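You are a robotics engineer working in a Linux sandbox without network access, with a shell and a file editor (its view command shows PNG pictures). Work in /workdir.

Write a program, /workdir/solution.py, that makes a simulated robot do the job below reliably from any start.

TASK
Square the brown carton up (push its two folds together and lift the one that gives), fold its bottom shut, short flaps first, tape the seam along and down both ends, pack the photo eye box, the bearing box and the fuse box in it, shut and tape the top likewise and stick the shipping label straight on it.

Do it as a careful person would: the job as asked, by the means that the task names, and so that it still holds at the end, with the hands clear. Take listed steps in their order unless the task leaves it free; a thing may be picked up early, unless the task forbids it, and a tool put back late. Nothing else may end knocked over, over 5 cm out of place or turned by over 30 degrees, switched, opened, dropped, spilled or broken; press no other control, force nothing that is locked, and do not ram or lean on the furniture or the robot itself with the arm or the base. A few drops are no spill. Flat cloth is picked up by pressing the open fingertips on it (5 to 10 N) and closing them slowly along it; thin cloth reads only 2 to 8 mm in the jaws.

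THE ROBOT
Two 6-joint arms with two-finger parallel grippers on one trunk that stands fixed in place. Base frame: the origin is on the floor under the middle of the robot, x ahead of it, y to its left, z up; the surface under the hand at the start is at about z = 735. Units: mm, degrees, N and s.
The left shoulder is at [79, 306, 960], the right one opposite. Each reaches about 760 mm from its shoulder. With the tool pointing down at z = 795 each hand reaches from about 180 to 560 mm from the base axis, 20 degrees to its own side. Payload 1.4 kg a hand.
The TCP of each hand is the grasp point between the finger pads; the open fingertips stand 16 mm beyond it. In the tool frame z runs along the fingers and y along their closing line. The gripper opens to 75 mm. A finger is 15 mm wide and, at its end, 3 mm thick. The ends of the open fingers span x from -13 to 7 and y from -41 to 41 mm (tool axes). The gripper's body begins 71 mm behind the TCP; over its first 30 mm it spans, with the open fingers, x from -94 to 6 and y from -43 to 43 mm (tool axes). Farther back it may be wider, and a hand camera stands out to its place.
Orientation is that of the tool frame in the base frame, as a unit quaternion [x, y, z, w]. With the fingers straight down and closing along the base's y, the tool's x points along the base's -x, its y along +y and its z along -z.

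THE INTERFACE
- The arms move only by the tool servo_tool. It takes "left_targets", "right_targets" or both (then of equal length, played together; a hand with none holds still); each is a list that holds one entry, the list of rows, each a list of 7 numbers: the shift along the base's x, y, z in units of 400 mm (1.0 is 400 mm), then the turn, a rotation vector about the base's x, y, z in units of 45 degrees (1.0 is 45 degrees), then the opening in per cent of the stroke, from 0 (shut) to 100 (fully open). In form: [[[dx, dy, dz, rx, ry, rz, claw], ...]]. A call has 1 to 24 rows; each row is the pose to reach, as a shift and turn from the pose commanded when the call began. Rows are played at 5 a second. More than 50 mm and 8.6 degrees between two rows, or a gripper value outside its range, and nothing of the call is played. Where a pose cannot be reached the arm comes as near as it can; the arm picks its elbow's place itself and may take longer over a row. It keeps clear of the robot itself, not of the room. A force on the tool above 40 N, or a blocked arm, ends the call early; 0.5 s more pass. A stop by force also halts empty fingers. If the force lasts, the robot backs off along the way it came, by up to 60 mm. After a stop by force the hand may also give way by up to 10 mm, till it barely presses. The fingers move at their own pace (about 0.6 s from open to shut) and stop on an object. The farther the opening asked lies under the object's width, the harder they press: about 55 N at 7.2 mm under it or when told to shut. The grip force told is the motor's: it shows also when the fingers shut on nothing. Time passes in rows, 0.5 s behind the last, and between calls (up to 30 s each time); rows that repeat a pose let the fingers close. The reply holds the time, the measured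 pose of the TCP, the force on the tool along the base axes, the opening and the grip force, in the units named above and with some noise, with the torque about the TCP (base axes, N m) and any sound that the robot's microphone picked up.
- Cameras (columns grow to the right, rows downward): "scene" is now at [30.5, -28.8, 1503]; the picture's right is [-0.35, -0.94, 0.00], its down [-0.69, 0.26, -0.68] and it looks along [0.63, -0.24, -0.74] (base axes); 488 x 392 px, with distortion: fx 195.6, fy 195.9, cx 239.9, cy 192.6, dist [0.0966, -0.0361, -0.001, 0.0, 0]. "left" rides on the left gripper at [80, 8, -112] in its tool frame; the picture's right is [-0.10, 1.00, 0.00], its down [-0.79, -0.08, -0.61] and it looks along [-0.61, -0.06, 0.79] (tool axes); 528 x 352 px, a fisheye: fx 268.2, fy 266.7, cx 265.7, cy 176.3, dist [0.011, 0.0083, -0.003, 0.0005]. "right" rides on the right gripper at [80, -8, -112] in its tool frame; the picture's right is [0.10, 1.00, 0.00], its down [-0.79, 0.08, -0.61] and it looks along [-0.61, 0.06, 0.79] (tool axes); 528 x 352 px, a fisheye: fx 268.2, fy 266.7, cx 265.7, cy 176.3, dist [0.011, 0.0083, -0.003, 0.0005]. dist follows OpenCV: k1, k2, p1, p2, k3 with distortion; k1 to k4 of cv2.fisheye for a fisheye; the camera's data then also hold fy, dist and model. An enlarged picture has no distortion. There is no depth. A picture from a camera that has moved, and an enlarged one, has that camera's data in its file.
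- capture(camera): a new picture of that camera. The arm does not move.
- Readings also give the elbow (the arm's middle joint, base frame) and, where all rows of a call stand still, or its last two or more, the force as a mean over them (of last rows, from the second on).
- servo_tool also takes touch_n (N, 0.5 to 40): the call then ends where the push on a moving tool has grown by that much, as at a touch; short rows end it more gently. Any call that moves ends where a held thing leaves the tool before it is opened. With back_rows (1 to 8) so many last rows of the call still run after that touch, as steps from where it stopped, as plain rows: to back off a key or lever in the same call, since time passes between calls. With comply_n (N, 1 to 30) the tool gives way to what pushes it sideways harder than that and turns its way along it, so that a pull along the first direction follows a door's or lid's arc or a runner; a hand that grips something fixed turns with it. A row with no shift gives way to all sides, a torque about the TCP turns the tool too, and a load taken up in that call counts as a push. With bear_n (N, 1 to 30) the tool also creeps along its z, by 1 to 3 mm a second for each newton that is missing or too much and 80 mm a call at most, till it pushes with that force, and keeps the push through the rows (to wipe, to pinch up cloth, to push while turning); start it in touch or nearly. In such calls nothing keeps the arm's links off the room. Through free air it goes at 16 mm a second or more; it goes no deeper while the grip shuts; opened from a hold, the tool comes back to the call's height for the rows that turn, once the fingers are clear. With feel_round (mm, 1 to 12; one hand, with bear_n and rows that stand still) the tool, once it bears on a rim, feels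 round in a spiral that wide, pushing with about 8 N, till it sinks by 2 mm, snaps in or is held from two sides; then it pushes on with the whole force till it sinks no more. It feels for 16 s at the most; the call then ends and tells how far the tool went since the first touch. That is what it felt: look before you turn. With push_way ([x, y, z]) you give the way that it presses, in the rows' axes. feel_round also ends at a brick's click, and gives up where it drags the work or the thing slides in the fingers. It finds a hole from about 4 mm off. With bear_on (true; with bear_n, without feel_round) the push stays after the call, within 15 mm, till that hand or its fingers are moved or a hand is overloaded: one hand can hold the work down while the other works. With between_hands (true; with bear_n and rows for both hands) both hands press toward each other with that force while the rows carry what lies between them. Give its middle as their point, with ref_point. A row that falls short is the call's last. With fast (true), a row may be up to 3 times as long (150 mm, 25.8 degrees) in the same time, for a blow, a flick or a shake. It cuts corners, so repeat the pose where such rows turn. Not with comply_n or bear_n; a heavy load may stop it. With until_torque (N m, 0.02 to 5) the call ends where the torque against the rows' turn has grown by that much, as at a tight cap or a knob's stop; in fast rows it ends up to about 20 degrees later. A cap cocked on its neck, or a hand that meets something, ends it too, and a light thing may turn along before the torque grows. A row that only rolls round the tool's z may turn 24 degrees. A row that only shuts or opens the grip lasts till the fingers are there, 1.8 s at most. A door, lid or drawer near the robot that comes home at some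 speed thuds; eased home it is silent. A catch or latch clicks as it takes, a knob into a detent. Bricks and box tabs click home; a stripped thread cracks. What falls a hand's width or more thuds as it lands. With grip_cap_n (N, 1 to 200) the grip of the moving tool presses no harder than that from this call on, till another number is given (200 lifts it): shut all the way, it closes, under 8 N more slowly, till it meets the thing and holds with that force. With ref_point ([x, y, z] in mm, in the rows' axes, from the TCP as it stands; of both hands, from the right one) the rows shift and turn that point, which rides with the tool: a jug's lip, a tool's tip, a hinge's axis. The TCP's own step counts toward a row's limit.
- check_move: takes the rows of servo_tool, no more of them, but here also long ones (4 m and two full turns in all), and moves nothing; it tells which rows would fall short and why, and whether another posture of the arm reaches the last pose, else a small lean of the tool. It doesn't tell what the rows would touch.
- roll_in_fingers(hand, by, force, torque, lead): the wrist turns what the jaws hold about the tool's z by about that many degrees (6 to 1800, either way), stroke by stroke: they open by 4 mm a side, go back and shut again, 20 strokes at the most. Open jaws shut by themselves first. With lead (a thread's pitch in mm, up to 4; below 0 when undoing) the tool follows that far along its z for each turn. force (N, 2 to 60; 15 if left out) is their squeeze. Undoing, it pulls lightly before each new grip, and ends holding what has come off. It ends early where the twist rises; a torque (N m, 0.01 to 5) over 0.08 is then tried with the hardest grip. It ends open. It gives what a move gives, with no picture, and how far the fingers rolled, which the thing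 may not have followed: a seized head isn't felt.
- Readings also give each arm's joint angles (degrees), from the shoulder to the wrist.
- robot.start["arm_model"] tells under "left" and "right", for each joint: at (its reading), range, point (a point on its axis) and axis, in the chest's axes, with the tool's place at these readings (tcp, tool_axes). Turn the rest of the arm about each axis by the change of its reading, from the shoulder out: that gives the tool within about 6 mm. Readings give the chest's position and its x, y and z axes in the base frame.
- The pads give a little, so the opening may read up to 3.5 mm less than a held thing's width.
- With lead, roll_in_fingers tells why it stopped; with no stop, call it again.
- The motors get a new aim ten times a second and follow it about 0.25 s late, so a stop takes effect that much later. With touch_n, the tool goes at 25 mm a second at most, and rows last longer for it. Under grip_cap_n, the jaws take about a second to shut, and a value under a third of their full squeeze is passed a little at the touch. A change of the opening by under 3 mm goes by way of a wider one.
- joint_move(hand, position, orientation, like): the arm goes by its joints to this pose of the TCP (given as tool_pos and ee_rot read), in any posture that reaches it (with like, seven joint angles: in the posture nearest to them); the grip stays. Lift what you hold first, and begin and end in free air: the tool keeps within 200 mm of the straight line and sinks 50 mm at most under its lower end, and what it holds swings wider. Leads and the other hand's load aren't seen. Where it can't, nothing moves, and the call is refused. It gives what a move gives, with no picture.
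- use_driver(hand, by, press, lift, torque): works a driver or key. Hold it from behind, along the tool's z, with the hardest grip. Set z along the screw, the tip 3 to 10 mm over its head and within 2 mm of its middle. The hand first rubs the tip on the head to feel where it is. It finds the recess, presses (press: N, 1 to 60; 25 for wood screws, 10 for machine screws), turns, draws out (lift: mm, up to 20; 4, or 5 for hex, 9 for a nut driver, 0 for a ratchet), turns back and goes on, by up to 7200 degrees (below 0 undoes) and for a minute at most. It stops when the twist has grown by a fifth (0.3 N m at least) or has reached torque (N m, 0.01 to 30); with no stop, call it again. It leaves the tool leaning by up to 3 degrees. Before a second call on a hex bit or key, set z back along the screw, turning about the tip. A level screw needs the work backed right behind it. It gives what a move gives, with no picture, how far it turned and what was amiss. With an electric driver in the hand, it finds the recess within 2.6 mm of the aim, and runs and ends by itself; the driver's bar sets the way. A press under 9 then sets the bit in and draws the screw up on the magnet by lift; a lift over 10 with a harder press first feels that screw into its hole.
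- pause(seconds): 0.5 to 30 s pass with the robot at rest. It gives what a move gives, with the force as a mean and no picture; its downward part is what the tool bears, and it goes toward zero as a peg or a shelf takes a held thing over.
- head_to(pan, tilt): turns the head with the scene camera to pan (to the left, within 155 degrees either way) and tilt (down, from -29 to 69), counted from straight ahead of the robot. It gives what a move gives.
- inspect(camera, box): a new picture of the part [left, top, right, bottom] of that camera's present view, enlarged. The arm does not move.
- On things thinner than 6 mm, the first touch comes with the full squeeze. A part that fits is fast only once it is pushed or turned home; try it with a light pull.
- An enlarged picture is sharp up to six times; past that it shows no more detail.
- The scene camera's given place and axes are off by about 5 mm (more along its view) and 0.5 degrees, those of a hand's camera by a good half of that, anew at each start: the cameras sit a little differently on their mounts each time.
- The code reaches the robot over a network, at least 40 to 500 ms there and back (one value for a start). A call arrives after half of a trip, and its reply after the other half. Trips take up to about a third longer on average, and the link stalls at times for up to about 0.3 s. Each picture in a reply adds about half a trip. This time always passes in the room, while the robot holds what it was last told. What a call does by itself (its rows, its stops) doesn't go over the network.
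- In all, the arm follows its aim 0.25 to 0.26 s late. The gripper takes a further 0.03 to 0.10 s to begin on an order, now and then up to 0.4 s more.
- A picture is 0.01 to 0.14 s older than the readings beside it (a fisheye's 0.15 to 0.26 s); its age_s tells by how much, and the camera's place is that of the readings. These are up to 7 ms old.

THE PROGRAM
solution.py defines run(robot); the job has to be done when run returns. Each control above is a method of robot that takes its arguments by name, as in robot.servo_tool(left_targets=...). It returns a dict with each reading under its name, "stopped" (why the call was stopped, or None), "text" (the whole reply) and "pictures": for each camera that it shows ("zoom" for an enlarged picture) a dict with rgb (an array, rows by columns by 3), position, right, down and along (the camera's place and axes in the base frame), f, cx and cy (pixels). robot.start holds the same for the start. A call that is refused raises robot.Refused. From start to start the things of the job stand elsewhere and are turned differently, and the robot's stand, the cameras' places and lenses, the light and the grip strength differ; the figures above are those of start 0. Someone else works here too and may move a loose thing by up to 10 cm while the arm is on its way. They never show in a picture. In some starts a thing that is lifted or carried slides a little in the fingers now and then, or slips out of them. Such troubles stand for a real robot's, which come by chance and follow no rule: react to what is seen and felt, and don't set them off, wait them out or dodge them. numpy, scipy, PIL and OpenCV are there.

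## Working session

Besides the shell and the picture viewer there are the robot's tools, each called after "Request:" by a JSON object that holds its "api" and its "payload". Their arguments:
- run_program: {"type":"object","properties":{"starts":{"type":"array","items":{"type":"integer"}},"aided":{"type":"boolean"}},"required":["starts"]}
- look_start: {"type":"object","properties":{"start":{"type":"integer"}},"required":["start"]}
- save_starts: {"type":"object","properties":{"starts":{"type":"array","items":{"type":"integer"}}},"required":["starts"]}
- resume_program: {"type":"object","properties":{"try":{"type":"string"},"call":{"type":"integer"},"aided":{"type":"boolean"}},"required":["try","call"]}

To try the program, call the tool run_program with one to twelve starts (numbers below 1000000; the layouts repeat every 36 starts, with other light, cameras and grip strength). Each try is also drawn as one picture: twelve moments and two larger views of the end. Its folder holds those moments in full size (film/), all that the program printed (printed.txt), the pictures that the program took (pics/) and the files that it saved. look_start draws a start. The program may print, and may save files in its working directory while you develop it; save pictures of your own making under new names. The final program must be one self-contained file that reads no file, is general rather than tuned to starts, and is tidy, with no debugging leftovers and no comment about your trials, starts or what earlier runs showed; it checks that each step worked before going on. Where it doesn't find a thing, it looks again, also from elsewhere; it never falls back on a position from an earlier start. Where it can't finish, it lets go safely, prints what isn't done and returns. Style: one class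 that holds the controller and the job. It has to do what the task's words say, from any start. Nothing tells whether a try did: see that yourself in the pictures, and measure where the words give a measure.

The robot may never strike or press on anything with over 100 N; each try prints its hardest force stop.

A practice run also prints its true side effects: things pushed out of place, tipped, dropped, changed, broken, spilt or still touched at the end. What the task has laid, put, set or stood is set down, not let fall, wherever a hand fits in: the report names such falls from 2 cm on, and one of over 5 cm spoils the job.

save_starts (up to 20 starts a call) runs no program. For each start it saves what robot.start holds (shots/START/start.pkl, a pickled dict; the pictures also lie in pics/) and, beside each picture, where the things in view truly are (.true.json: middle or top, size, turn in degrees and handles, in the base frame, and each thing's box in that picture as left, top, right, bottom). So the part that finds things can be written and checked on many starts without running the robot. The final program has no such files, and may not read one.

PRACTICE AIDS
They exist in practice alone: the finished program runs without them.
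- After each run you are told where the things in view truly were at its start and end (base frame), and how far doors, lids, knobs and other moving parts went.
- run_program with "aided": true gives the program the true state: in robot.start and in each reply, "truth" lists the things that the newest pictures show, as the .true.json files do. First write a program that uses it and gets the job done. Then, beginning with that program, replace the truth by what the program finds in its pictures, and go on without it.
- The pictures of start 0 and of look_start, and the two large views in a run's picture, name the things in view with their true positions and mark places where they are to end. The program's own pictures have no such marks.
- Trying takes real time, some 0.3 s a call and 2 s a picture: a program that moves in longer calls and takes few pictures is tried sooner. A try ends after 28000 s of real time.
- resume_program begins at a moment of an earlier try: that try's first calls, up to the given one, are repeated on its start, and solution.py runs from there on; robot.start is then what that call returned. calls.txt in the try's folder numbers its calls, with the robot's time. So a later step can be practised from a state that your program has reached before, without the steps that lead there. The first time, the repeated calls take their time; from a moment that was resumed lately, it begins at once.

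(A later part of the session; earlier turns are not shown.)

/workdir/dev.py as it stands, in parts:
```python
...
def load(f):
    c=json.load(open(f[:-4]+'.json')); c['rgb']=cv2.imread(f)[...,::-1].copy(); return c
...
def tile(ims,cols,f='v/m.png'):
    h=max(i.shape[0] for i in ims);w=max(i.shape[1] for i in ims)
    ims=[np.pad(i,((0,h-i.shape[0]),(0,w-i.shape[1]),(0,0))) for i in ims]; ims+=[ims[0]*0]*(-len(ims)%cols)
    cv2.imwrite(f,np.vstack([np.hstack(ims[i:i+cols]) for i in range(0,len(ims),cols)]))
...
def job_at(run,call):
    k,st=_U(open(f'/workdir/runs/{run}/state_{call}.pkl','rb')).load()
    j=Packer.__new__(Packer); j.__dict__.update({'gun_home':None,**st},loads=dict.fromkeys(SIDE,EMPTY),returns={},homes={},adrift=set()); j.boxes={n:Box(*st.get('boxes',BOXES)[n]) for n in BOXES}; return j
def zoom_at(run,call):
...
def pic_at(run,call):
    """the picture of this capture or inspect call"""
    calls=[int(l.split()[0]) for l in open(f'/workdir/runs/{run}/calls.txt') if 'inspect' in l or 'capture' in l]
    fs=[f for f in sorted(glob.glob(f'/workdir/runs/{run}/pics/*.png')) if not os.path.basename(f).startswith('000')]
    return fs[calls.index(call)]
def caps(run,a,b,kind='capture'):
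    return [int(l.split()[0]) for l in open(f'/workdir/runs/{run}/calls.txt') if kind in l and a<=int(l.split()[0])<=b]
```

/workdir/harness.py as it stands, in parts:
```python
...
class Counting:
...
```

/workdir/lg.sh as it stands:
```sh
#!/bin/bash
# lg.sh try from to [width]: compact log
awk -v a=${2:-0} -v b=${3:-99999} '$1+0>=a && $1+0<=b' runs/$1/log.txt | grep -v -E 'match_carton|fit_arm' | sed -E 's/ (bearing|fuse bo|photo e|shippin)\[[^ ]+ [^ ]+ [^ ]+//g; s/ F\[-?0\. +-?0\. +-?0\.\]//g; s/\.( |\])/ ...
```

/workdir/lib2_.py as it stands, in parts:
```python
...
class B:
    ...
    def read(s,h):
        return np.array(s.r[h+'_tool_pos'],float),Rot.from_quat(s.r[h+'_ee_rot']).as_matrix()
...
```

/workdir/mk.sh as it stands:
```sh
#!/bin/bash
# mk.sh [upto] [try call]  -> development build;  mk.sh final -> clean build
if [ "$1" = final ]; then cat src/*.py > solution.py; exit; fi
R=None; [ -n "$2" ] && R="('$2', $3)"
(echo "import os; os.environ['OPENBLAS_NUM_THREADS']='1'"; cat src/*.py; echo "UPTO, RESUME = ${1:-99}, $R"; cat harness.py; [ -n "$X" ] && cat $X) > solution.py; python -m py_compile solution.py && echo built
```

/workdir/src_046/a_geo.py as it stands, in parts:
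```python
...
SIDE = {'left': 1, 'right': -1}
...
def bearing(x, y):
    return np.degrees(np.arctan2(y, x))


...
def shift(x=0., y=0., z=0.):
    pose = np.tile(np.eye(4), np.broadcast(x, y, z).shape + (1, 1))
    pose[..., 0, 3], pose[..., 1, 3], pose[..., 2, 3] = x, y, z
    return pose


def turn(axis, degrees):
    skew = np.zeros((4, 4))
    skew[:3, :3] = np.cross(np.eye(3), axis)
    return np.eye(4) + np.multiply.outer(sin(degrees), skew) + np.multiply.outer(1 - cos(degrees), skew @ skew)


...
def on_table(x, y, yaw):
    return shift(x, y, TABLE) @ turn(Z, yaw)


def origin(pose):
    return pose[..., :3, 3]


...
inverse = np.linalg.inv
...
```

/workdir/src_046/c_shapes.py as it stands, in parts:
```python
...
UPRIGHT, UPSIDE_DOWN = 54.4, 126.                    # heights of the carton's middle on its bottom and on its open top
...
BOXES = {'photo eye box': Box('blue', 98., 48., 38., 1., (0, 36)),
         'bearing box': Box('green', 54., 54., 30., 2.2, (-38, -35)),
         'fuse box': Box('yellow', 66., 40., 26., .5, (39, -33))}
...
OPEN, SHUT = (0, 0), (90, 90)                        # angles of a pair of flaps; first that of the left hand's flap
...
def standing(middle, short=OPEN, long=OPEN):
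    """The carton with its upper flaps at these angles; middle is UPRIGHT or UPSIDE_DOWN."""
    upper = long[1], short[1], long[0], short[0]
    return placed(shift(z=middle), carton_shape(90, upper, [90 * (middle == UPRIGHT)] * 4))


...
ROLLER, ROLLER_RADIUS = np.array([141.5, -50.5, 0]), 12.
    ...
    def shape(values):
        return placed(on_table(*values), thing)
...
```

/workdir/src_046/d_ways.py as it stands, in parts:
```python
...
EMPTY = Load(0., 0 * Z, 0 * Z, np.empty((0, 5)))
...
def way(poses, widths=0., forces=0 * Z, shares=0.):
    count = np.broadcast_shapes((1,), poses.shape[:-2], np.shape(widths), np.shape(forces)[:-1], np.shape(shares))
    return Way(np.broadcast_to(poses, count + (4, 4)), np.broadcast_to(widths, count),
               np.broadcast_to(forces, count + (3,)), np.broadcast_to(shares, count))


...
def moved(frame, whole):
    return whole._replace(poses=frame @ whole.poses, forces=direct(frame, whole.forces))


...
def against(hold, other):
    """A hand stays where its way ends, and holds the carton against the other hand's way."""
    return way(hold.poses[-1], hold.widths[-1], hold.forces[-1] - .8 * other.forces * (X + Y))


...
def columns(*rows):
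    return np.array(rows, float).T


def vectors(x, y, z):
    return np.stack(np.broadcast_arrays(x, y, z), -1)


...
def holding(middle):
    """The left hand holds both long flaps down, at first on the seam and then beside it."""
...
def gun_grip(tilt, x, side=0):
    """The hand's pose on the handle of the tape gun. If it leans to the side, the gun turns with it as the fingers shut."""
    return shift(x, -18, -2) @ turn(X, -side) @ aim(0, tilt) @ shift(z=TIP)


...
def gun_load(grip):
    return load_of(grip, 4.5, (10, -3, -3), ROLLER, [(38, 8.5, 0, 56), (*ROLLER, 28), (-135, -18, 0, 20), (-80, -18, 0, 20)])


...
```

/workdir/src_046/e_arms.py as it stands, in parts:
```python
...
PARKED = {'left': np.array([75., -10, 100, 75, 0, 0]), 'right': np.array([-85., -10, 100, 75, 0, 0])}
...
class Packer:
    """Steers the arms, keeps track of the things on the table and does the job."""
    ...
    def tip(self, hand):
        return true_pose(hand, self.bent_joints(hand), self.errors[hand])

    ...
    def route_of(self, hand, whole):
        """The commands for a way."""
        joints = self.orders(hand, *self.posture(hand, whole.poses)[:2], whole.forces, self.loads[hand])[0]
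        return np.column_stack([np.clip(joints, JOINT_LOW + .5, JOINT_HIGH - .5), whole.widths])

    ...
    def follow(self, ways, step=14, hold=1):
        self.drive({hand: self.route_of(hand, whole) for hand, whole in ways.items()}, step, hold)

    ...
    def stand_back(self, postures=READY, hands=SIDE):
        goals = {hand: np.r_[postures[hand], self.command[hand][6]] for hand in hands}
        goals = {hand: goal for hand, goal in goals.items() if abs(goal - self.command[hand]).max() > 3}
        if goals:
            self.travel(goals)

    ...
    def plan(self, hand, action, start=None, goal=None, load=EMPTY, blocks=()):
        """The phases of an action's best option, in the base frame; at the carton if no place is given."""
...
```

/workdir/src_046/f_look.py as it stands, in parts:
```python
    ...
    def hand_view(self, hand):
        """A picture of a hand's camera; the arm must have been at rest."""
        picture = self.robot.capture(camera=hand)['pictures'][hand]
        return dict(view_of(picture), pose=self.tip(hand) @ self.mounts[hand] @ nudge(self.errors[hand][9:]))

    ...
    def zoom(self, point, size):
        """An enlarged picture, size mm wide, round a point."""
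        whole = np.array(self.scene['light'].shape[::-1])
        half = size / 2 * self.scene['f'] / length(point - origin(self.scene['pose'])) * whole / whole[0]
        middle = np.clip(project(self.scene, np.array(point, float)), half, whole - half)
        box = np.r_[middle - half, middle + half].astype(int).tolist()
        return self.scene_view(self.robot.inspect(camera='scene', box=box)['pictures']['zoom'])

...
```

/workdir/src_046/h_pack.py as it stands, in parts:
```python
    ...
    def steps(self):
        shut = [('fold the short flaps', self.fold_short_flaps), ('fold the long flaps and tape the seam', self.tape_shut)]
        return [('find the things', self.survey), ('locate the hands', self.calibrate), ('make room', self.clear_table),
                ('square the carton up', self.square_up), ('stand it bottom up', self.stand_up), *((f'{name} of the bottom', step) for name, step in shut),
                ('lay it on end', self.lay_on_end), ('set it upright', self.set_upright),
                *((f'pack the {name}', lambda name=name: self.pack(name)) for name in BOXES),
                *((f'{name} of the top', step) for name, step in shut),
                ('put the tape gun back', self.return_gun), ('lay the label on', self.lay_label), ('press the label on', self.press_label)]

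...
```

```bash
cd /workdir && for s in 26 27 43; do echo == $s; grep -E '====|let_go|STOP|REACH|HIGH|gun_slide' runs/046_start$s/log.txt | sed -E 's/ +/ /g; s/; the commanded.*//; s/fold the long flaps and //' | cut -c1-130 | tail -n +5; done
```

```text
== 26
 126 305 25 ==== 4 stand it bottom up
 137 336 27 ==== 5 fold the short flaps of the bottom
 158 409 31 ==== 6 tape the seam of the bottom
 202 534 40 gun_slide: 21
 224 586 40 gun_slide: 14
 246 637 41 gun_slide: 21
 255 660 41 let_go RuntimeError: the tape gun slides in the fingers
 260 674 41 ==== 6 tape the seam of the bottom
 285 747 45 gun_slide: 14
 307 798 46 gun_slide: 15
 329 849 46 gun_slide: 16
 338 872 46 let_go RuntimeError: the tape gun slides in the fingers
 343 887 46 ==== 6 tape the seam of the bottom
 351 894 49 let_go RuntimeError: the carton is not as it should be
 355 904 49 ==== 6 tape the seam of the bottom
 363 911 52 let_go RuntimeError: the carton is not as it should be
== 27
 139 316 35 STOP servo_tool stopped in row 8 (left hand): the force on the tool passed its limit at 40 N (the readings [54, 51, 0,
 141 318 35 let_go RuntimeError: stopped in row 8 (left hand): the force on the tool passed its limit at 40 N (the readings are fr
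 146 333 35 ==== 3 square the carton up
 166 412 54 STOP servo_tool stopped in row 7 (left hand): the force on the tool passed its limit at 40 N (the readings [53, 49, 0,
 182 468 55 ==== 4 stand it bottom up
 193 500 57 ==== 5 fold the short flaps of the bottom
 206 541 59 ==== 6 tape the seam of the bottom
 250 666 70 gun_slide: 16
 268 708 70 let_go RuntimeError: the tape gun slipped
 269 709 70 STOP servo_tool stopped in row 1 (right hand): the held thing left the tool
 276 724 70 ==== 6 tape the seam of the bottom
 315 828 78 gun_slide: 16
 337 880 79 gun_slide: 26
 344 896 79 HIGH tape gun q [-54.7 47.5 82.8 26.9 14.6 -50.1] lag [ 0.1 0.3 -0.1 0.3 0.4 0.3] local [ -42.1 -524.1 23.6 -1.3 -22.1
 365 946 79 gun_slide: 11
 374 971 79 let_go RuntimeError: the tape gun slides in the fingers
 379 984 79 ==== 6 tape the seam of the bottom
 413 1083 88 gun_slide: 22
 436 1137 88 gun_slide: 12
 459 1190 89 gun_slide: 15
 468 1215 89 let_go RuntimeError: the tape gun slides in the fingers
 473 1229 89 ==== 6 tape the seam of the bottom
 508 1330 97 gun_slide: 6
 538 1392 98 ==== 7 lay it on end
 549 1426 100 ==== 8 set it upright
 560 1460 102 ==== 9 pack the photo eye box
 607 1543 112 ==== 10 pack the bearing box
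 621 1568 117 let_go RuntimeError: the bearing box is not in the fingers
 626 1582 117 ==== 10 pack the bearing box
 657 1660 129 ==== 11 pack the fuse box
 676 1705 130 ==== 12 fold the short flaps of the top
 693 1755 134 STOP servo_tool stopped in row 17 (left hand): the held thing left the tool
 694 1756 134 STOP joint_move stopped (right hand): the held thing left the tool
 701 1774 134 ==== 13 tape the seam of the top
 743 1889 141 gun_slide: 10
 760 1927 141 STOP servo_tool stopped in row 11 (right hand): the held thing left the tool
 762 1929 141 let_go RuntimeError: stopped in row 11 (right hand): the held thing left the tool
 767 1944 141 ==== 13 tape the seam of the top
 797 2017 143 gun_slide: 39
 805 2035 143 HIGH tape gun q [-54. 50.8 73.4 25.1 14.3 -44. ] lag [ 0.2 1.5 0.6 4.4 -0.9 0.4] local [ -58.3 -559.5 45.2 -7. -27.4
 809 2048 143 let_go RuntimeError: the tape gun does not go down
 820 2070 144 HIGH tape gun q [-54.1 52. 72.1 28. 13.9 -44.2] lag [ 0.2 1.1 0.3 2.3 -0.4 0.6] local [ -65.6 -553.4 37.4 -5.1 -25.1
 824 2084 144 ==== 13 tape the seam of the top
 846 2110 145 let_go RuntimeError: not found: tape gun
 855 2126 146 HIGH tape gun q [-54. 51.2 74. 27.4 13.7 -43.9] lag [ 0.2 1.1 0.1 2.2 -0.3 0.4] local [ -68. -548.6 34.9 -4.7 -24.7 
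 862 2145 146 ==== 13 tape the seam of the top
 886 2211 148 gun_slide: 17
 909 2262 148 gun_slide: 11
 910 2268 148 STOP servo_tool stopped in row 24 (right hand): the arm was blocked
 912 2270 148 let_go RuntimeError: stopped in row 24 (right hand): the arm was blocked
== 43
 156 340 35 ==== 4 stand it bottom up
 167 376 38 ==== 5 fold the short flaps of the bottom
 174 397 39 STOP servo_tool stopped in row 17 (left hand): the held thing left the tool
 182 418 40 ==== 6 tape the seam of the bottom
 224 541 51 gun_slide: 6
 239 563 51 let_go RuntimeError: the tape does not stick
 249 587 51 HIGH tape gun q [-48.1 53.1 74.3 38.5 17.3 -47.9] lag [ 0. 0.3 -0.1 -0.2 0.4 0.5] local [-142.8 -623.3 24.3 -3.4 -21.7
 253 600 51 ==== 6 tape the seam of the bottom
 275 628 53 let_go RuntimeError: not found: tape gun
 285 645 53 HIGH tape gun q [-48. 52.8 72.2 37. 18.5 -47.4] lag [ 0.2 1.1 0.9 1.7 -0.8 0.3] local [-136.2 -632.7 39.4 -6.1 -24.9 -
 292 664 53 ==== 6 tape the seam of the bottom
 317 733 58 gun_slide: 0
 327 748 58 let_go RuntimeError: the tape does not run
 338 778 58 ==== 6 tape the seam of the bottom
 371 876 68 gun_slide: 4
 386 898 68 let_go RuntimeError: the tape does not stick
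 397 924 68 HIGH tape gun q [-47.4 59.9 61.3 43.3 16.5 -44.7] lag [ 0.1 0.4 -1. 0.9 0.5 0.3] local [-116. -630.2 23.6 -4. -22. -13
```

```bash
cd /workdir && ./lg.sh 046_start27 236 282 200 | grep -v 'gun grip'; echo ...; ./lg.sh 046_start27 740 772 200 | grep -v 'gun grip'; echo; ./lg.sh 046_start26 338 366 200; grep match_carton runs/046_start26/log.txt | tail -16 | cut -c1-80
```

```text
 236 639 69 l [409 -155 915] e[-3 6 3] F[0 0 -15] w41
 237 641 69 r [449 -235 994] e[-2 -0 -0] w0
 239 646 69 r [372 -663 847] e[-0 2 3] w52
 241 647 70 confirm: [7.6 -2.8 0.3]
 242 650 70 r [375 -665 747] e[0 0 3] w52
 243 652 70 r [375 -665 747] e[-0 -0 3] w22
 245 655 70 r [375 -665 847] e[-2 1 -4] w22
 248 665 70 r [582 -148 1035] e[1 -1 -1] w22
 250 666 70 gun_slide: 16
 254 680 70 r [375 -665 847] e[-2 -0 3] w22
 255 681 70 r [375 -665 847] e[-2 -0 3] w22
 255 681 70 trim: [0 0 0] left [-2.1 -0.5 2.7]
 256 684 70 r [375 -665 747] e[-3 -1 5] F[0 0 -2] w22
 257 686 70 r [375 -665 747] e[-2 -1 2] w52
 258 688 70 r [375 -665 847] e[-3 3 -3] w52
 260 692 70 refind: tape gun [407.3 -648.1 -2.6] true ([609.0, -182.0, 1003.0], -1.0, 91)
 262 699 70 r [369 -664 847] e[-2 1 3] w52
 264 700 70 confirm: [11.7 -2 0.2]
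 265 702 70 r [375 -666 747] e[-1 -2 4] w52
 266 705 70 r [375 -666 747] e[-1 -1 2] w22
 268 708 70 r [375 -666 847] e[11 -10 18] w0
 268 708 70 let_go RuntimeError: the tape gun slipped
 269 709 70 STOP servo_tool stopped in row 1 (right hand): the held thing left the tool; the commanded pose is now the [53, 42, 0, 62, 34, 90, 2] [-55, 38, 0, 75, 43, 74, -51]
 272 712 70 r [385 -675 924] e[-0 1 -3] w12
 273 714 70 l [416 -161 1000] e[1 1 1] w65
 276 724 70 ==== 6 fold the long flaps and tape the seam of the bottom
 277 724 70 measure: 3 [462.6 -174.5 -5.8] Bw=93 bbf=53 brown c[478, -110, 861]y174t90 fbf=53 lbf=94 lw=87 rbf=93 rw=87
...
 741 1888 141 r [602 -134 973] e[1 -3 4] w22
 743 1889 141 gun_slide: 10
 746 1900 141 r [401 -686 847] e[-1 1 2] w22
 747 1902 141 r [401 -686 847] e[-1 1 2] w22
 747 1902 141 trim: [0 0 0] left [-1.4 0.7 1.7]
 748 1905 141 r [401 -686 747] e[-0 -1 4] F[0 0 -2] w22
 749 1907 141 r [401 -686 747] e[1 -1 3] w52
 750 1909 141 r [401 -686 847] e[-1 2 -6] w52
 752 1912 141 refind: tape gun [433.6 -672.2 -8.7] true ([625.0, -167.0, 949.0], 3.0, 91)
 754 1918 141 r [394 -684 847] e[-2 -1 1] w52
 756 1920 141 confirm: [10.5 -1.2 0.4]
 757 1922 141 r [399 -686 747] e[-0 -1 3] w52
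 758 1924 141 r [399 -686 747] e[0 -2 3] w22
 760 1927 141 STOP servo_tool stopped in row 11 (right hand): the held thing left the tool; the commanded pose is now th [51, 48, 0, 68, 25, 92, 4] [-54, 45, 0, 63, 45, 76, -44]
 762 1929 141 let_go RuntimeError: stopped in row 11 (right hand): the held thing left the tool; the commanded pose is now the measured one
 763 1931 141 l [431 -150 921] e[-0 1 -6] w53
 764 1933 141 r [411 -694 920] e[-1 1 2] w12
 767 1944 141 ==== 13 fold the long flaps and tape the seam of the top
 768 1944 141 measure: 3 [476.4 -153.8 0.5] Bw=92 bbf=90 brown c[481, -89, 787]y0t90 btf=53 ftf=53 lbf=90 ltf=92 lw=88 rtf=92

 338 872 46 refind: tape gun [409.6 -671.8 15.1] true ([608.0, -198.0, 1007.0], -4.0, 91)
 338 872 46 let_go RuntimeError: the tape gun slides in the fingers
 339 875 46 l [396 -164 980] e[-3 8 -16] w54
 340 877 46 r [82 -523 1018] e[0 0 0] w64
 343 887 46 ==== 6 fold the long flaps and tape the seam of the bottom
 351 894 49 let_go RuntimeError: the carton is not as it should be
 352 897 49 l [101 559 1024] e[1 0 1] w65
 353 899 49 r [81 -522 1017] e[-0 0 0] w75
 355 904 49 ==== 6 fold the long flaps and tape the seam of the bottom
 363 911 52 let_go RuntimeError: the carton is not as it should be
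 364 914 52 l [101 560 1025] e[0 0 0] w75
 365 915 52 r [83 -523 1017] e[1 0 -0] w75
 351  894   49 match_carton [ 753.  -326.8  -37.    76.5] 0.21
 356  904   50 match_carton [ 560.8 -242.5  -13.4  -89. ] 0.04
 356  904   50 match_carton [ 566.1 -244.2  -13.   -87.9] 0.04
 356  904   50 match_carton [ 554.9 -196.1  -11.9  -85.2] 0.11
 356  904   50 match_carton [ 566.8 -201.7  -21.3  -93.3] 0.06
 356  904   50 match_carton [ 564.5 -207.1  -18.3  -90.1] 0.04
 360  908   50 match_carton [ 709.7 -296.6  -40.8   78.7] 0.14
 360  908   51 match_carton [ 696.7 -296.7  -38.5   79.4] 0.17
 360  908   51 match_carton [ 675.1 -284.   -38.5   82.4] 0.21
 360  908   51 match_carton [ 700.4 -288.8  -30.   107.9] 0.16
 360  908   51 match_carton [ 691.2 -290.1  -40.8   77.5] 0.21
 363  911   52 match_carton [ 700.4 -292.9  -38.2   81.2] 0.17
 363  911   52 match_carton [ 708.5 -307.4  -37.2   75.3] 0.18
 363  911   52 match_carton [ 677.7 -284.7  -36.7   84.1] 0.17
 363  911   52 match_carton [ 699.8 -304.3  -36.7   75.8] 0.16
 363  911   52 match_carton [ 718.2 -311.8  -36.9   75. ] 0.18
```

```bash
cd /workdir && cat > p1.py <<'E'
from dev import *
run='046_start26'
ims=[]
for c in caps(run,325,352,'inspect')[:4]+caps(run,325,352,'capture')[:3]:
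    im=cv2.imread(pic_at(run,c)); im=cv2.resize(im,(520,int(520*im.shape[0]/im.shape[1]))); cv2.putText(im,str(c),(5,20),0,.7,(0,0,255),2); ims.append(im)
for f in sorted(glob.glob(f'runs/{run}/film/*'))[-3:-1]:
    im=cv2.imread(f); im=cv2.resize(im,(520,int(520*im.shape[0]/im.shape[1]))); cv2.putText(im,f[-12:],(5,20),0,.7,(0,0,255),2); ims.append(im)
tile(ims[:9],3)
E
python p1.py; ./lg.sh 046_start26 262 285 150 | grep -v gun; sed -n 339,345p runs/046_start26/calls.txt; grep -h -A2 let_go runs/04[56]_start*/log.txt | grep 'follow: l' | cut -c1-90 | awk '{print}' | grep -E 'w5[0-9]'
```

```text
 266 693 45 l [453 -87 967] e[-2 2 0] w0 | r [433 -263 967] e[-0 -1 0] w0
 268 700 45 l [445 -153 917] e[-5 0 -0] F[-0 -0 -8] w0 | r [440 -197 917] e[-3 -4 -5] F[0 0 -8] w0
 271 718 45 l [398 -170 915] e[-3 9 4] F[0 0 -15] w41
 272 720 45 r [434 -252 994] e[-1 1 -1] w0
 274 726 45 r [382 -695 847] e[1 1 3] w52
 276 727 45 confirm: [1.5 -1 -0 ]
 277 730 45 r [383 -696 747] e[1 -0 4] w52
 278 732 45 r [383 -696 747] e[1 0 -0] w22
 280 735 45 r [383 -696 847] e[-2 2 -3] w22
 280 735 45 plan right cost 10.7 option 0
 283 746 45 r [572 -173 1035] e[-1 -0 4] w22
339 875.3 s servo_tool
340 876.6 s servo_tool
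341 882.1 s servo_tool
342 884.6 s servo_tool
343 887.1 s servo_tool
344 887.2 s inspect
345 890.5 s servo_tool
 338  844   67 follow: l [ 388. -133.  979.] e[ 1.  1. -1.] F[0. 0. 0.] w53
 223  596   65 follow: l [381. -94. 981.] e[1. 2. 1.] F[0. 0. 0.] w53
 272  714   70 follow: l [ 389. -102.  981.] e[0. 1. 1.] F[0. 0. 0.] w53
 230  583   81 follow: l [412. -70. 914.] e[ 1.  0. -1.] F[0. 0. 0.] w59
 274  661   68 follow: l [ 415. -107.  977.] e[-13.  14. -31.] F[0. 0. 0.] w53
 256  664   41 follow: l [ 392. -158.  980.] e[1. 2. 1.] F[0. 0. 0.] w53
 339  875   46 follow: l [ 396. -164.  980.] e[ -3.   8. -16.] F[0. 0. 0.] w54
 375  974   79 follow: l [ 405. -147.  979.] e[1. 2. 4.] F[0. 0. 0.] w53
 469 1218   89 follow: l [ 403. -148.  979.] e[0. 1. 2.] F[0. 0. 0.] w53
 763 1931  141 follow: l [ 431. -150.  921.] e[-0.  1. -6.] F[0. 0. 0.] w53
 810 2052  143 follow: l [ 427. -147.  904.] e[-0.  1. -6.] F[0. 0. 0.] w54
 913 2272  148 follow: l [ 431. -147.  921.] e[ 1.  1. -5.] F[0. 0. 0.] w54
 279  657   59 follow: l [363. -76. 980.] e[ 1.  1. -0.] F[0. 0. 0.] w53
 308  740   64 follow: l [354. -68. 980.] e[1. 1. 1.] F[0. 0. 0.] w53
 338  836   73 follow: l [368. -92. 980.] e[1. 1. 1.] F[0. 0. 0.] w53
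 395  994   83 follow: l [350. -59. 980.] e[ 0.  1. -2.] F[0. 0. 0.] w53
 564 1303  100 follow: l [ 413. -160.  908.] e[-10.  13. -26.] F[0. 0. 0.] w53
 250  556   53 follow: l [361. -90. 978.] e[-2.  1. -2.] F[0. 0. 0.] w53
 535 1234  102 follow: l [356. -61. 906.] e[ 0.  1. -4.] F[0. 0. 0.] w53
 592 1379  108 follow: l [344. -49. 905.] e[ 1.  2. -4.] F[0. 0. 0.] w52
 240  566   51 follow: l [332. -26. 981.] e[-1.  0. -4.] F[0. 0. 0.] w53
 328  751   58 follow: l [332. -32. 981.] e[ 0.  0. -3.] F[0. 0. 0.] w53
 387  901   68 follow: l [335. -41. 980.] e[-0.  1. -5.] F[0. 0. 0.] w53
 192  498   45 follow: l [381. -98. 980.] e[1. 3. 1.] F[0. 0. 0.] w53
 391 1068   82 follow: l [347. -61. 906.] e[ 2.  2. -4.] F[0. 0. 0.] w53
 411 1136   85 follow: l [346. -62. 906.] e[ 2.  2. -5.] F[0. 0. 0.] w53
```

View /workdir/v/m.png

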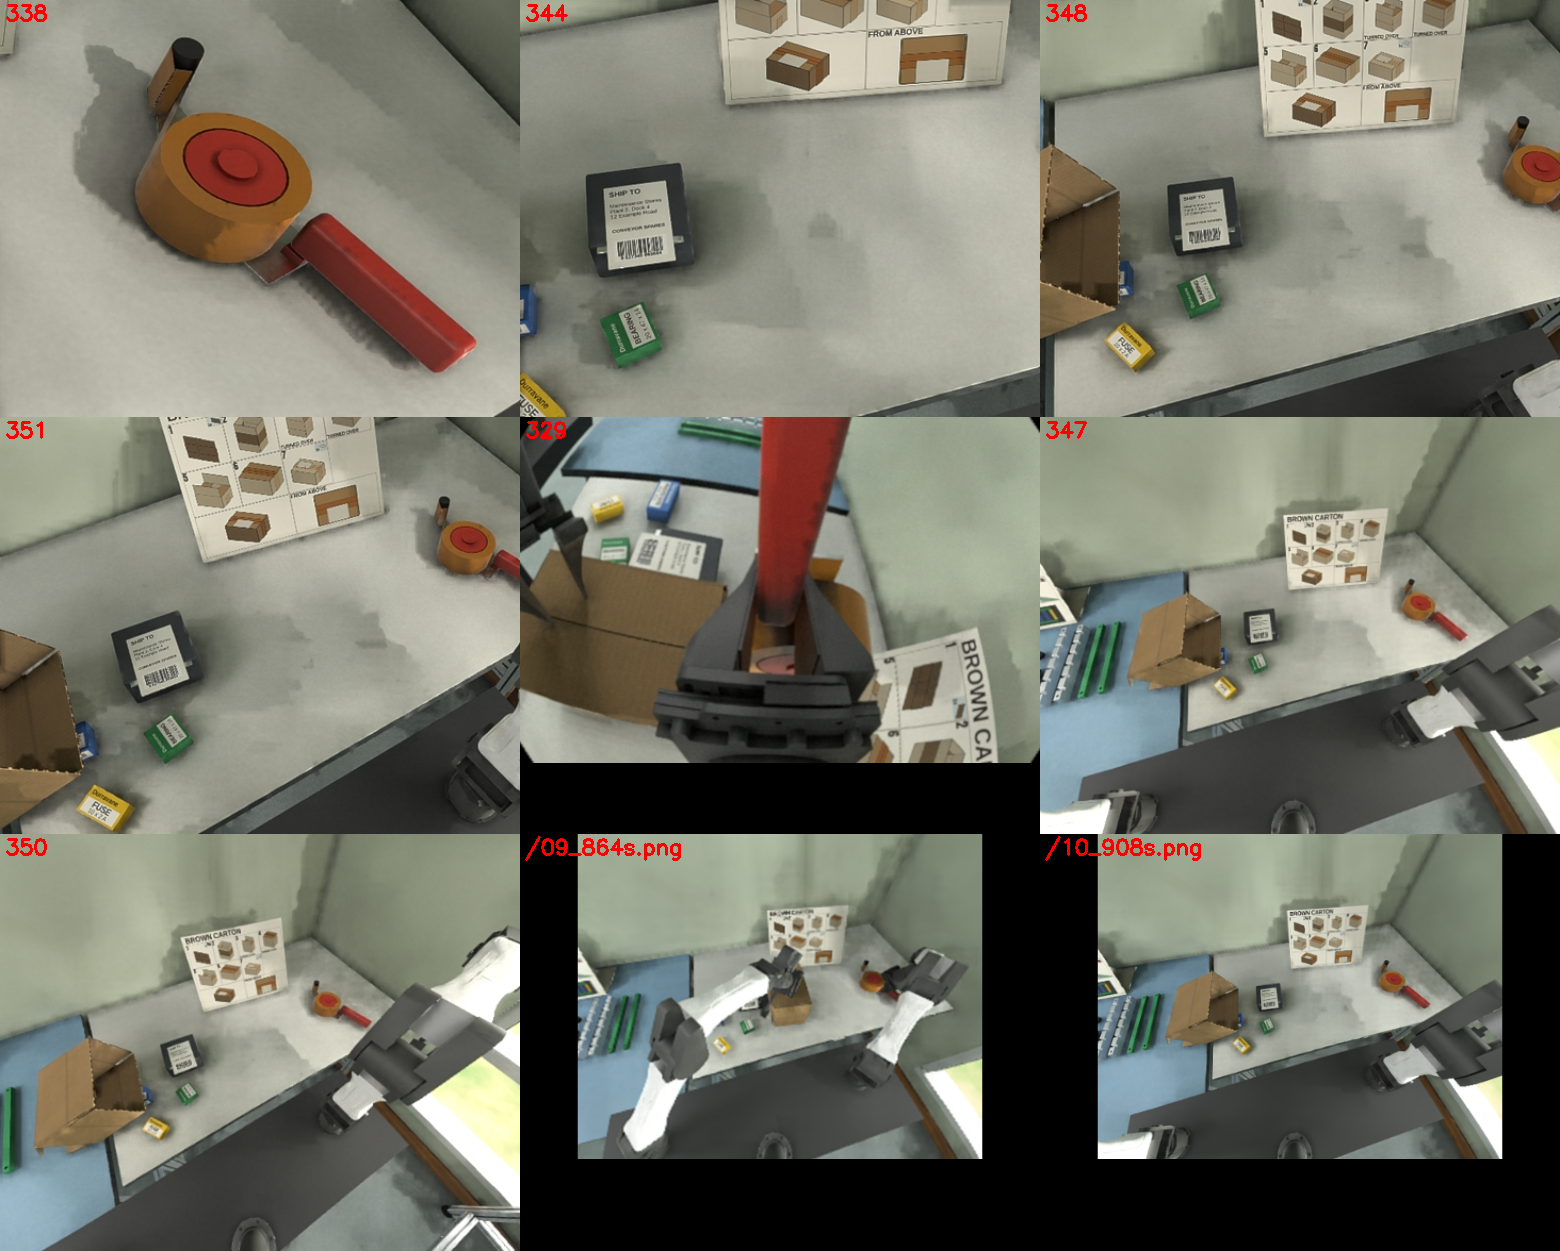

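```bash
cd /workdir && ./lg.sh 046_start27 884 925 220 | grep -v 'gun grip'; echo;  ./lg.sh 046_start43 216 292 170 | grep -v -E 'gun grip|heard' | grep -v ' | ' | head -50
```

```text
 884 2210 148 r [603 -138 973] e[-0 1 3] w22
 886 2211 148 gun_slide: 17
 890 2224 148 r [423 -705 847] e[-2 2 1] w22
 891 2225 148 r [423 -705 847] e[-2 3 1] w22
 891 2225 148 trim: [0 0 0] left [-1.8 2.1 -0.4]
 892 2228 148 r [423 -705 747] e[-1 -0 3] F[0 0 -2] w22
 893 2230 148 r [423 -705 747] e[-1 -1 5] w52
 894 2232 148 r [423 -705 847] e[-0 1 -5] w52
 896 2236 148 refind: tape gun [455.6 -696.2 -10.2] true ([624.0, -167.0, 943.0], 3.0, 91)
 898 2242 148 r [416 -707 847] e[1 -2 4] w52
 900 2243 148 confirm: [17 2.1 -0.4]
 901 2246 148 r [424 -708 747] e[0 -2 4] w52
 902 2248 148 r [424 -708 747] e[0 -2 4] w22
 904 2250 148 r [424 -708 847] e[-0 1 -6] w22
 904 2250 148 plan right cost 8.1 option 0
 907 2261 148 r [603 -138 973] e[-1 -0 3] w22
 909 2262 148 gun_slide: 11
 910 2268 148 STOP servo_tool stopped in row 24 (right hand): the arm was blocked; the commanded pose is now the measure [54, 52, 0, 60, 33, 107, 22] [-13, 6, 0, 76, 22, 69, 38]
 912 2270 148 let_go RuntimeError: stopped in row 24 (right hand): the arm was blocked; the commanded pose is now the measured one
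 913 2272 148 l [431 -147 921] e[1 1 -5] w54
 914 2273 148 r [573 -306 1142] e[0 0 0] w22
 918 2287 148 r [424 -708 847] e[-1 -0 4] w22
 919 2288 148 r [424 -708 847] e[-1 -0 4] w22
 919 2288 148 trim: [0 0 0] left [-1.1 -0.8 5.2]
 920 2292 148 r [424 -708 747] e[0 -4 9] F[0 0 -2] w22
 921 2293 148 r [424 -708 747] e[-1 -1 3] w52
 922 2295 148 r [424 -708 847] e[-2 1 -8] w52
 925 2298 148 final Bw=92 brown c[485, -91, 787]y0t90 btf=53 ftf=53 lbf=90 ltf=92 lw=88 rtf=92 -710.0, 764.0], -12.0)]

 216 523 51 r [395 -651 747] e[1 -0 3] w51
 217 525 51 r [395 -651 747] e[0 -0 2] w22
 219 528 51 r [395 -651 847] e[0 1 -3] w22
 222 540 51 r [496 33 1035] e[0 1 2] w22
 224 541 51 gun_slide: 6
 225 542 51 r [496 33 1035] e[0 1 2] w22
 225 542 51 trim: [0 0 0] left [-0.2 1.8 2 ]
 227 545 51 roll: roller [122 0 167] e[2 -4 -3] turn [-1 0 -1] Bw=92 bbf=90 brown c[362, 50, 861]y-165t90 fbf=90 ftf=-5 lbf=94 lw=88 rbf=95 rw=88
 229 547 51 roll: roller [122 0 167] e[3 -4 -1] turn [-1 -0 -0] Bw=92 bbf=90 brown c[362, 50, 861]y-165t90 fbf=90 ftf=-5 lbf=94 lw=88 rbf=95 rw=88
 230 550 51 r [496 33 1035] e[-0 -1 4] w22
 230 550 51 trim: [0 0 0] left [-1 -2.1 4.1]
 232 553 51 roll: roller [122 0 167] e[-1 -3 -3] turn [-0 1 -1] Bw=92 bbf=90 brown c[361, 50, 861]y-165t90 fbf=90 ftf=-4 lbf=94 lw=88 rbf=95 rw=88
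 234 555 51 roll: roller [122 0 167] e[3 -4 -5] turn [-1 -0 -1] Bw=92 bbf=90 brown c[361, 50, 861]y-164t90 fbf=90 ftf=-4 lbf=94 lw=88 rbf=95 rw=88
 235 558 51 r [496 33 1035] e[0 -1 3] w22
 235 558 51 trim: [0 0 0] left [-0.3 -1.9 2.8]
 237 561 51 roll: roller [122 0 167] e[-6 -2 -6] turn [-0 2 -1] Bw=92 bbf=90 brown c[361, 51, 861]y-164t90 fbf=90 ftf=-4 lbf=94 lw=88 rbf=95 rw=88
 239 563 51 roll: roller [122 0 167] e[4 -3 -2] turn [-0 -1 -1] Bw=92 bbf=90 brown c[361, 51, 861]y-164t90 fbf=90 ftf=-4 lbf=94 lw=88 rbf=95 rw=88
 239 563 51 let_go RuntimeError: the tape does not stick
 240 566 51 l [332 -26 981] e[-1 0 -4] w53
 241 568 51 r [482 27 1083] e[1 0 0] w22
 245 583 51 r [395 -651 847] e[-0 -1 2] w22
 246 584 51 r [395 -651 847] e[-0 -1 2] w22
 246 584 51 trim: [0 0 0] left [-0.2 -1.1 1.7]
 247 587 51 r [395 -651 747] e[4 -4 12] F[0 0 -2] w22
 249 587 51 HIGH tape gun q [-48.1 53.1 74.3 38.5 17.3 -47.9] lag [0 0.3 -0.1 -0.2 0.4 0.5] local [-142.8 -623.3 24.3 -3.4 -21.7 -12.1] brown c[362, 51, 861]y-164t90
 251 594 51 r [387 -651 747] e[8 -9 18] F[0 0 -2] w22
 253 600 51 r [402 -650 747] e[20 -17 28] F[0 0 -2] w22
 253 600 51 ==== 6 fold the long flaps and tape the seam of the bottom
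 255 605 52 measure: 3 [379.1 -20.7 15.4] Bw=93 brown c[362, 51, 861]y-164t90
 275 628 53 let_go RuntimeError: not found: tape gun
 276 630 53 l [120 549 1022] e[-0 -0 -0] w65
 277 631 53 r [65 -533 1013] e[-1 -0 -0] w22
 280 639 53 r [395 -651 847] e[-4 1 4] w22
 281 640 53 r [395 -651 847] e[-4 1 4] w22
 282 642 53 r [398 -651 847] e[-3 -1 4] w22
 282 642 53 trim: [3.3 -0.2 0 ] left [0.6 -1.4 4.5]
 283 645 53 r [398 -651 747] e[19 -16 27] F[0 0 -2] w22
 285 645 53 HIGH tape gun q [-48 52.8 72.2 37 18.5 -47.4] lag [0.2 1.1 0.9 1.7 -0.8 0.3] local [-136.2 -632.7 39.4 -6.1 -24.9 -12.1] brown c[362, 51, 861]y-164t90
 287 652 53 r [390 -651 747] e[19 -16 26] F[0 0 -2] w22
 289 658 53 r [405 -650 747] e[15 -15 26] F[0 0 -2] w22
 290 660 53 r [405 -650 747] e[3 -6 4] w52
 291 661 53 r [405 -650 847] e[-2 1 -6] w52
 292 664 53 ==== 6 fold the long flaps and tape the seam of the bottom
```

```bash
cd /workdir && grep -n -E '====' runs/046_start50/log.txt | sed -n 6,8p; ./lg.sh 046_start50 140 200 150 | grep -v 'follow' | grep -E 'measure|gun|roll|l \[' | tail -32 | cut -c1-150
```

```text
78: 127  300   30 ==== 5 fold the short flaps of the bottom
90: 138  340   32 ==== 6 fold the long flaps and tape the seam of the bottom
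160: 212  531   43 ==== 7 lay it on end
 141 344 32 gun grip [-37.3 -18 -16.9] tilt 21 cost 0.0
 141 344 32 gun grip [-37.3 -18 -16.9] tilt 21 cost 0.0
 141 344 36 haul [389.2 -132.8 84.5] -> [418.7 -94.4 4.6]
 151 376 36 measure: 0 [428.8 -93.6 4.7] Bw=92 brown c[428, -23, 861]y-175t90 rbf=93 rw=88
 151 376 39 haul [428.8 -93.6 4.7] -> [418.7 -94.4 4.6]
 154 390 40 l [421 2 861] e[-1 -1 2] w48 | r [437 -190 861] e[1 -1 1] w48
 155 393 40 l [422 -14 861] e[-1 1 -0] F[1 -7 0] w48 | r [435 -173 861] e[-1 -1 -1] F[-1 7 0] w48
 156 397 40 l [412 -15 861] e[2 1 0] F[1 -7 0] w48 | r [425 -174 861] e[1 -1 -0] F[-1 7 0] w48
 157 400 40 l [408 34 931] e[-1 0 -4] w48 | r [429 -222 931] e[-2 0 -5] w48
 160 407 40 measure: 0 [420.5 -96 4 ] Bw=93 brown c[422, -25, 861]y-176t90 rbf=93 rw=87
 162 418 43 l [414 -8 967] e[-0 1 2] w0 | r [427 -184 967] e[-0 -3 0] w0
 163 423 43 l [419 -74 917] e[3 -0 -3] F[0 -0 -7] w0 | r [422 -118 917] e[-1 -1 -3] F[-0 0 -7] w0
 166 440 43 l [376 -99 915] e[-4 6 3] F[0 0 -15] w41
 167 442 43 gun grip [-37.3 -18 -16.9] tilt 21 cost 0.0
 180 467 43 gun_slide: 1
 182 471 43 r [530 -71 1083] e[2 -1 4] F[-6 -0 0] w22 | l [376 -99 915] e[-2 7 3] F[5 0 -15] w41
 183 471 43 roll: roller [122 0 167] e[4 -1 4] turn [-0 -1 -0] Bw=92 bbf=90 brown c[422, -28, 861]y-176t90 fbf=90 lbf=94 lw=88 rbf=93 rw=88
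 184 474 43 r [485 -75 1109] e[0 1 -5] F[-0 -0 -1] w22 | l [376 -99 915] e[-3 5 3] F[0 0 -15] w41
 185 474 43 roll: roller [96 0 194] e[-7 1 -6] turn [0 2 -0] Bw=92 bbf=90 brown c[422, -28, 861]y-176t90 fbf=90 lbf=94 lw=88 rbf=93 rw=88
 186 477 43 r [447 -77 1109] e[1 0 -6] F[-0 -0 -9] w22 | l [376 -99 915] e[-3 5 3] F[0 0 -15] w41
 187 477 43 roll: roller [58 0 194] e[-0 -3 -5] turn [-1 0 -0] Bw=92 bbf=90 brown c[422, -28, 861]y-176t90 fbf=90 lbf=94 lw=88 rbf=93 rw=88
 189 484 43 l [416 -39 915] e[1 -1 3] F[0 0 -14] w0
 191 492 43 r [180 -96 1062] e[-0 1 1] w22 | l [416 -39 915] e[1 -0 3] F[0 0 -14] w0
 192 492 43 roll: roller [-131 0 181] e[-1 1 1] turn [0 0 0] Bw=92 bbf=90 brown c[422, -26, 861]y-176t90 fbf=90 lbf=94 lw=88 rbf=93 rw=88
 193 494 43 r [183 -96 1033] e[5 -1 3] F[5 0 -0] w22 | l [416 -39 915] e[-23 -5 2] F[-4 -0 -14] w0
 194 494 43 roll: roller [-125 -0 154] e[10 -5 7] turn [-1 -2 -1] Bw=92 bbf=90 brown c[428, -26, 861]y-174t90 fbf=90 lbf=94 lw=88 rbf=93 rw=88
 195 496 43 r [183 -96 1004] e[5 -1 1] F[5 0 -1] w22 | l [416 -39 915] e[-23 -5 2] F[-4 -0 -14] w0
 196 496 43 roll: roller [-125 -0 125] e[9 -5 4] turn [-1 -2 -1] Bw=92 bbf=90 brown c[428, -26, 861]y-174t90 fbf=90 lbf=94 lw=88 rbf=93 rw=88
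 197 498 43 r [204 -94 1018] e[4 -2 -3] F[2 0 -1] w22 | l [416 -39 915] e[-21 -3 3] F[-2 -0 -14] w0
 198 498 43 roll: roller [-125 0 125] e[9 -6 1] turn [-1 -2 -1] Bw=92 bbf=90 brown c[428, -26, 861]y-174t90 fbf=90 lbf=94 lw=88 rbf=93 rw=88
 199 500 43 r [218 -93 1025] e[2 -1 -3] F[2 0 -1] w22 | l [416 -39 915] e[-21 -3 3] F[-2 -0 -14] w0
 200 500 43 roll: roller [-125 0 125] e[8 -5 0] turn [-1 -2 -1] Bw=92 bbf=90 brown c[428, -26, 861]y-174t90 fbf=90 lbf=94 lw=88 rbf=93 rw=88
```

```bash
cd /workdir && cat > x0.py <<'E'

def run(robot):
    global C
    C = Counting(robot, 180); job = s = Packer.__new__(Packer)
    first, state = pickle.load(open('/workdir/runs/046_start50/state_138.pkl', 'rb'))
    job.__dict__.update({'gun_home': None, **state}, robot=C, loads=dict.fromkeys(SIDE, EMPTY), returns={}, adrift=set()); job.boxes = dict(BOXES)
    s.reading = robot.start; s.places['carton'] = np.array([420.5, -96, 4.]); s.shape = standing(UPSIDE_DOWN, SHUT, SHUT); del s.places['tape gun']
    grip = gun_grip(21, -43); seam = s.plan('left', holding(UPSIDE_DOWN)[0]); s.loads['right'] = gun_load(grip)
    F = on_table(*s.places['carton']) @ shift(z=UPSIDE_DOWN + 51)
    def rows(*rs, y=0, grip=grip):
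        x, z, handle, push, press = columns(*rs)
        return moved(F, way(shift(x, y, z) @ turn(Y, handle) @ turn(X, 90) @ shift(*-ROLLER) @ grip, 0, vectors(push, 0, -press)))
    wall, top = 125.4, 17.4
    s.command = {'left': s.route_of('left', seam[0])[-1], 'right': s.route_of('right', rows((wall + 14, -58, 76, 0, 0)))[-1]}
    def go(*rs, **k):
        w = rows(*rs, **k); s.heard = ''; s.follow({'right': w, 'left': against(seam[0], w)}, 11)
        P = inverse(F) @ s.tip('right') @ inverse(grip) @ shift(*ROLLER)
        print(rs[-1], k.get('y', ''), origin(P).round(), 'h%.0f' % bearing(P[0, 0], -P[2, 0]), s.heard)
    def look(): s.zoom(origin(F @ shift(70)), 330); s.hand_view('right')
    def far(**k): go((wall, -58, 76, -2, 0), *((wall - 3, z, 76, -6, 0) for z in (-58, -58, -28, -10, -10)), **k)
    def edge(**k): go((wall, -10, 76, -1, 0), (wall, 5, 74, -1, 0), (119, 18, 72, -.5, 0), (106, top + 1, 70, -.5, 0), (96, top, 70, -.5, .7), **k)
    try: exec(open('/workdir/x1.py').read())
    except Exception: print(traceback.format_exc()[-500:])
E
cat > x1.py <<'E'
far(); edge()
go((84, top, 70, -.5, .3)); go((74, top, 70, -.5, .3)); go((64, top, 70, -.5, .3))
for f in (2, 3, 4, 5, 7): go((64, top, 70, -.5, f))
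go((50, top, 70, -.5, 8))
look()
for x in (55, 60, 70, 80): go((x, top, 70, 0, 1.5))
E
X=x0.py ./mk.sh
```

```text
built
```

Request:
{"api": "resume_program", "payload": {"try": "046_start50", "call": 180, "aided": true}}

```text
start 50: the program ran to its end; ended at 489 s after 17 calls; force stops 0; side effects: spares carton back bottom is still touched; spares carton front bottom is still touched; tape gun is still touched; picture: runs/047_start50/film.png
truly, at the start (base frame, mm): photo eye box middle [408.0, 45.0, 754.0], turned -53.0 degrees; brown carton inside top [418.0, -170.0, 813.0], turned -103.0 degrees; bearing box middle [333.0, 183.0, 750.0], turned -83.0 degrees; fuse box middle [434.0, 179.0, 748.0], turned 33.0 degrees; shipping label middle [560.0, 109.0, 810.0], turned -124.0 degrees; brown carton front bottom flap middle [375.0, -160.0, 737.0], turned to 0.0 degrees (shut 90.0, open 0.0); brown carton left bottom flap middle [387.0, -126.0, 743.0], turned to 0.0 degrees (shut 90.0, open 0.0); brown carton back bottom flap middle [341.0, -306.0, 746.0], turned to 0.0 degrees (shut 90.0, open 0.0); label feeder middle [581.0, 95.0, 772.0], turned -124.0 degrees; brown carton left wall middle [470.0, -146.0, 743.0], turned to 2.0 degrees (shut 90.0, open 0.0); brown carton back wall middle [427.0, -326.0, 746.0], turned to 178.0 degrees (shut 90.0, open 0.0); brown carton left top flap middle [552.0, -165.0, 743.0], turned to 0.0 degrees (shut 90.0, open 0.0); brown carton front top flap middle [548.0, -200.0, 737.0], turned to 0.0 degrees (shut 90.0, open 0.0); brown carton back top flap middle [514.0, -346.0, 746.0], turned to 0.0 degrees (shut 90.0, open 0.0)
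truly, at the end (base frame, mm): brown carton middle [421.0, -28.0, 861.0], turned -176.0 degrees; photo eye box middle [394.0, 274.0, 754.0], turned -28.0 degrees; brown carton inside top [427.0, -105.0, 906.0], turned -176.0 degrees; bearing box middle [333.0, 183.0, 750.0], turned -83.0 degrees; fuse box middle [434.0, 179.0, 748.0], turned 33.0 degrees; shipping label middle [560.0, 109.0, 810.0], turned -124.0 degrees; brown carton right bottom flap middle [350.0, -112.0, 906.0], turned to 93.0 degrees (shut 90.0, open 0.0); brown carton front bottom flap middle [424.0, -66.0, 912.0], turned to 90.4 degrees (shut 90.0, open 0.0); red tape gun middle [497.0, -96.0, 1076.0], turned 5.0 degrees; brown carton back bottom flap middle [423.0, -144.0, 912.0], turned to 90.4 degrees (shut 90.0, open 0.0); brown carton right wall middle [312.0, -113.0, 861.0], turned to 87.5 degrees (shut 90.0, open 0.0); brown carton back wall middle [426.0, -182.0, 861.0], turned to 92.5 degrees (shut 90.0, open 0.0); brown carton left bottom flap middle [497.0, -99.0, 905.0], turned to 94.2 degrees (shut 90.0, open 0.0); brown carton right top flap middle [312.0, -113.0, 776.0], turned to -0.1 degrees (shut 90.0, open 0.0); brown carton front top flap middle [421.0, -28.0, 773.0], turned to -1.1 degrees (shut 90.0, open 0.0); brown carton left wall middle [535.0, -98.0, 861.0], turned to 87.5 degrees (shut 90.0, open 0.0)
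truly, parts that move: brown carton front bottom flap turns from 90 (shut) to 0 (open) degrees: 0 at the start, -0.1 to 90.4 on the way, 90.4 at the end; brown carton left bottom flap turns from 90 (shut) to 0 (open) degrees: 0 at the start, 0 to 159.4 on the way, 94.2 at the end; brown carton back bottom flap turns from 90 (shut) to 0 (open) degrees: 0 at the start, -1.5 to 90.4 on the way, 90.4 at the end; brown carton left wall turns from 90 (shut) to 0 (open) degrees: 2 at the start, 2 to 135 on the way, 87.5 at the end; brown carton back wall turns from 90 (shut) to 0 (open) degrees: 178 at the start, 45 to 178 on the way, 92.5 at the end; brown carton left top flap turns from 90 (shut) to 0 (open) degrees: 0 at the start, 0 to 0 on the way, -0 at the end; brown carton front top flap turns from 90 (shut) to 0 (open) degrees: 0 at the start, -1.1 to 1.8 on the way, -1.1 at the end; brown carton back top flap turns from 90 (shut) to 0 (open) degrees: 0 at the start, 0 to 2.4 on the way, 2.4 at the end
(122.4, -10, 76, -6, 0)  [126.  -2. -12.] h76 rip
(96, 17.4, 70, -0.5, 0.7)  [87.  1. 11.] h72 
(84, 17.4, 70, -0.5, 0.3)  [75.  0. 13.] h72 
(74, 17.4, 70, -0.5, 0.3)  [64. -1. 14.] h72 
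(64, 17.4, 70, -0.5, 0.3)  [56. -0. 14.] h72 
(64, 17.4, 70, -0.5, 2)  [54. -2. 11.] h72 snap, rip
(64, 17.4, 70, -0.5, 3)  [54. -2. 11.] h72 
(64, 17.4, 70, -0.5, 4)  [54. -1. 11.] h72 
(64, 17.4, 70, -0.5, 5)  [54. -1. 12.] h72 
(64, 17.4, 70, -0.5, 7)  [55. -1. 12.] h72 
(50, 17.4, 70, -0.5, 8)  [48. -2. 12.] h70 
(55, 17.4, 70, 0, 1.5)  [50. -3. 11.] h71 
(60, 17.4, 70, 0, 1.5)  [54. -2. 11.] h71 
(70, 17.4, 70, 0, 1.5)  [63. -3. 10.] h71 
(80, 17.4, 70, 0, 1.5)  [73. -2. 10.] h71
```

```bash
cd /workdir && cat > x1.py <<'E'
def back(**k):
    w = rows((100, 45, 70, 0, 0), (wall + 24, 25, 70, 0, 0), (wall + 14, -58, 76, 0, 0), **k); s.follow({'right': w, 'left': against(seam[0], w)}, 22)
def hop(x): go((wall, -10, 76, -1, 0), (wall, 5, 74, -1, 0), (119, 20, 72, -.5, 0), (106, top + 6, 70, -.5, 0), (x, top + 6, 70, -.5, 0), (x, top + 6, 70, -.5, 0), (x, top, 70, -.5, 6), (x, top, 70, -.5, 6))
for x in (88, 82, 76):
    far(); hop(x); back()
for y in (12, 20, 28, -20):
    back(y=y); far(y=y)
    go((wall + 24, 25, 70, 0, 0), y=y)
look()
for p in (4, 8):
    g = gun_grip(21 - p, -43); back(grip=g); far(grip=g); go((wall + 24, 25, 70, 0, 0), grip=g)
for tilt in (3, 6, -3, -6):
    g = shift(*ROLLER) @ turn(X, tilt) @ shift(*-ROLLER) @ grip; print('roll', tilt); back(grip=g); far(grip=g); go((wall + 24, 25, 70, 0, 0), grip=g)
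look()
s.stand_back(PARKED, ['right']); C.head_to(pan=150., tilt=0.)
E
```

```text
(no output)
```

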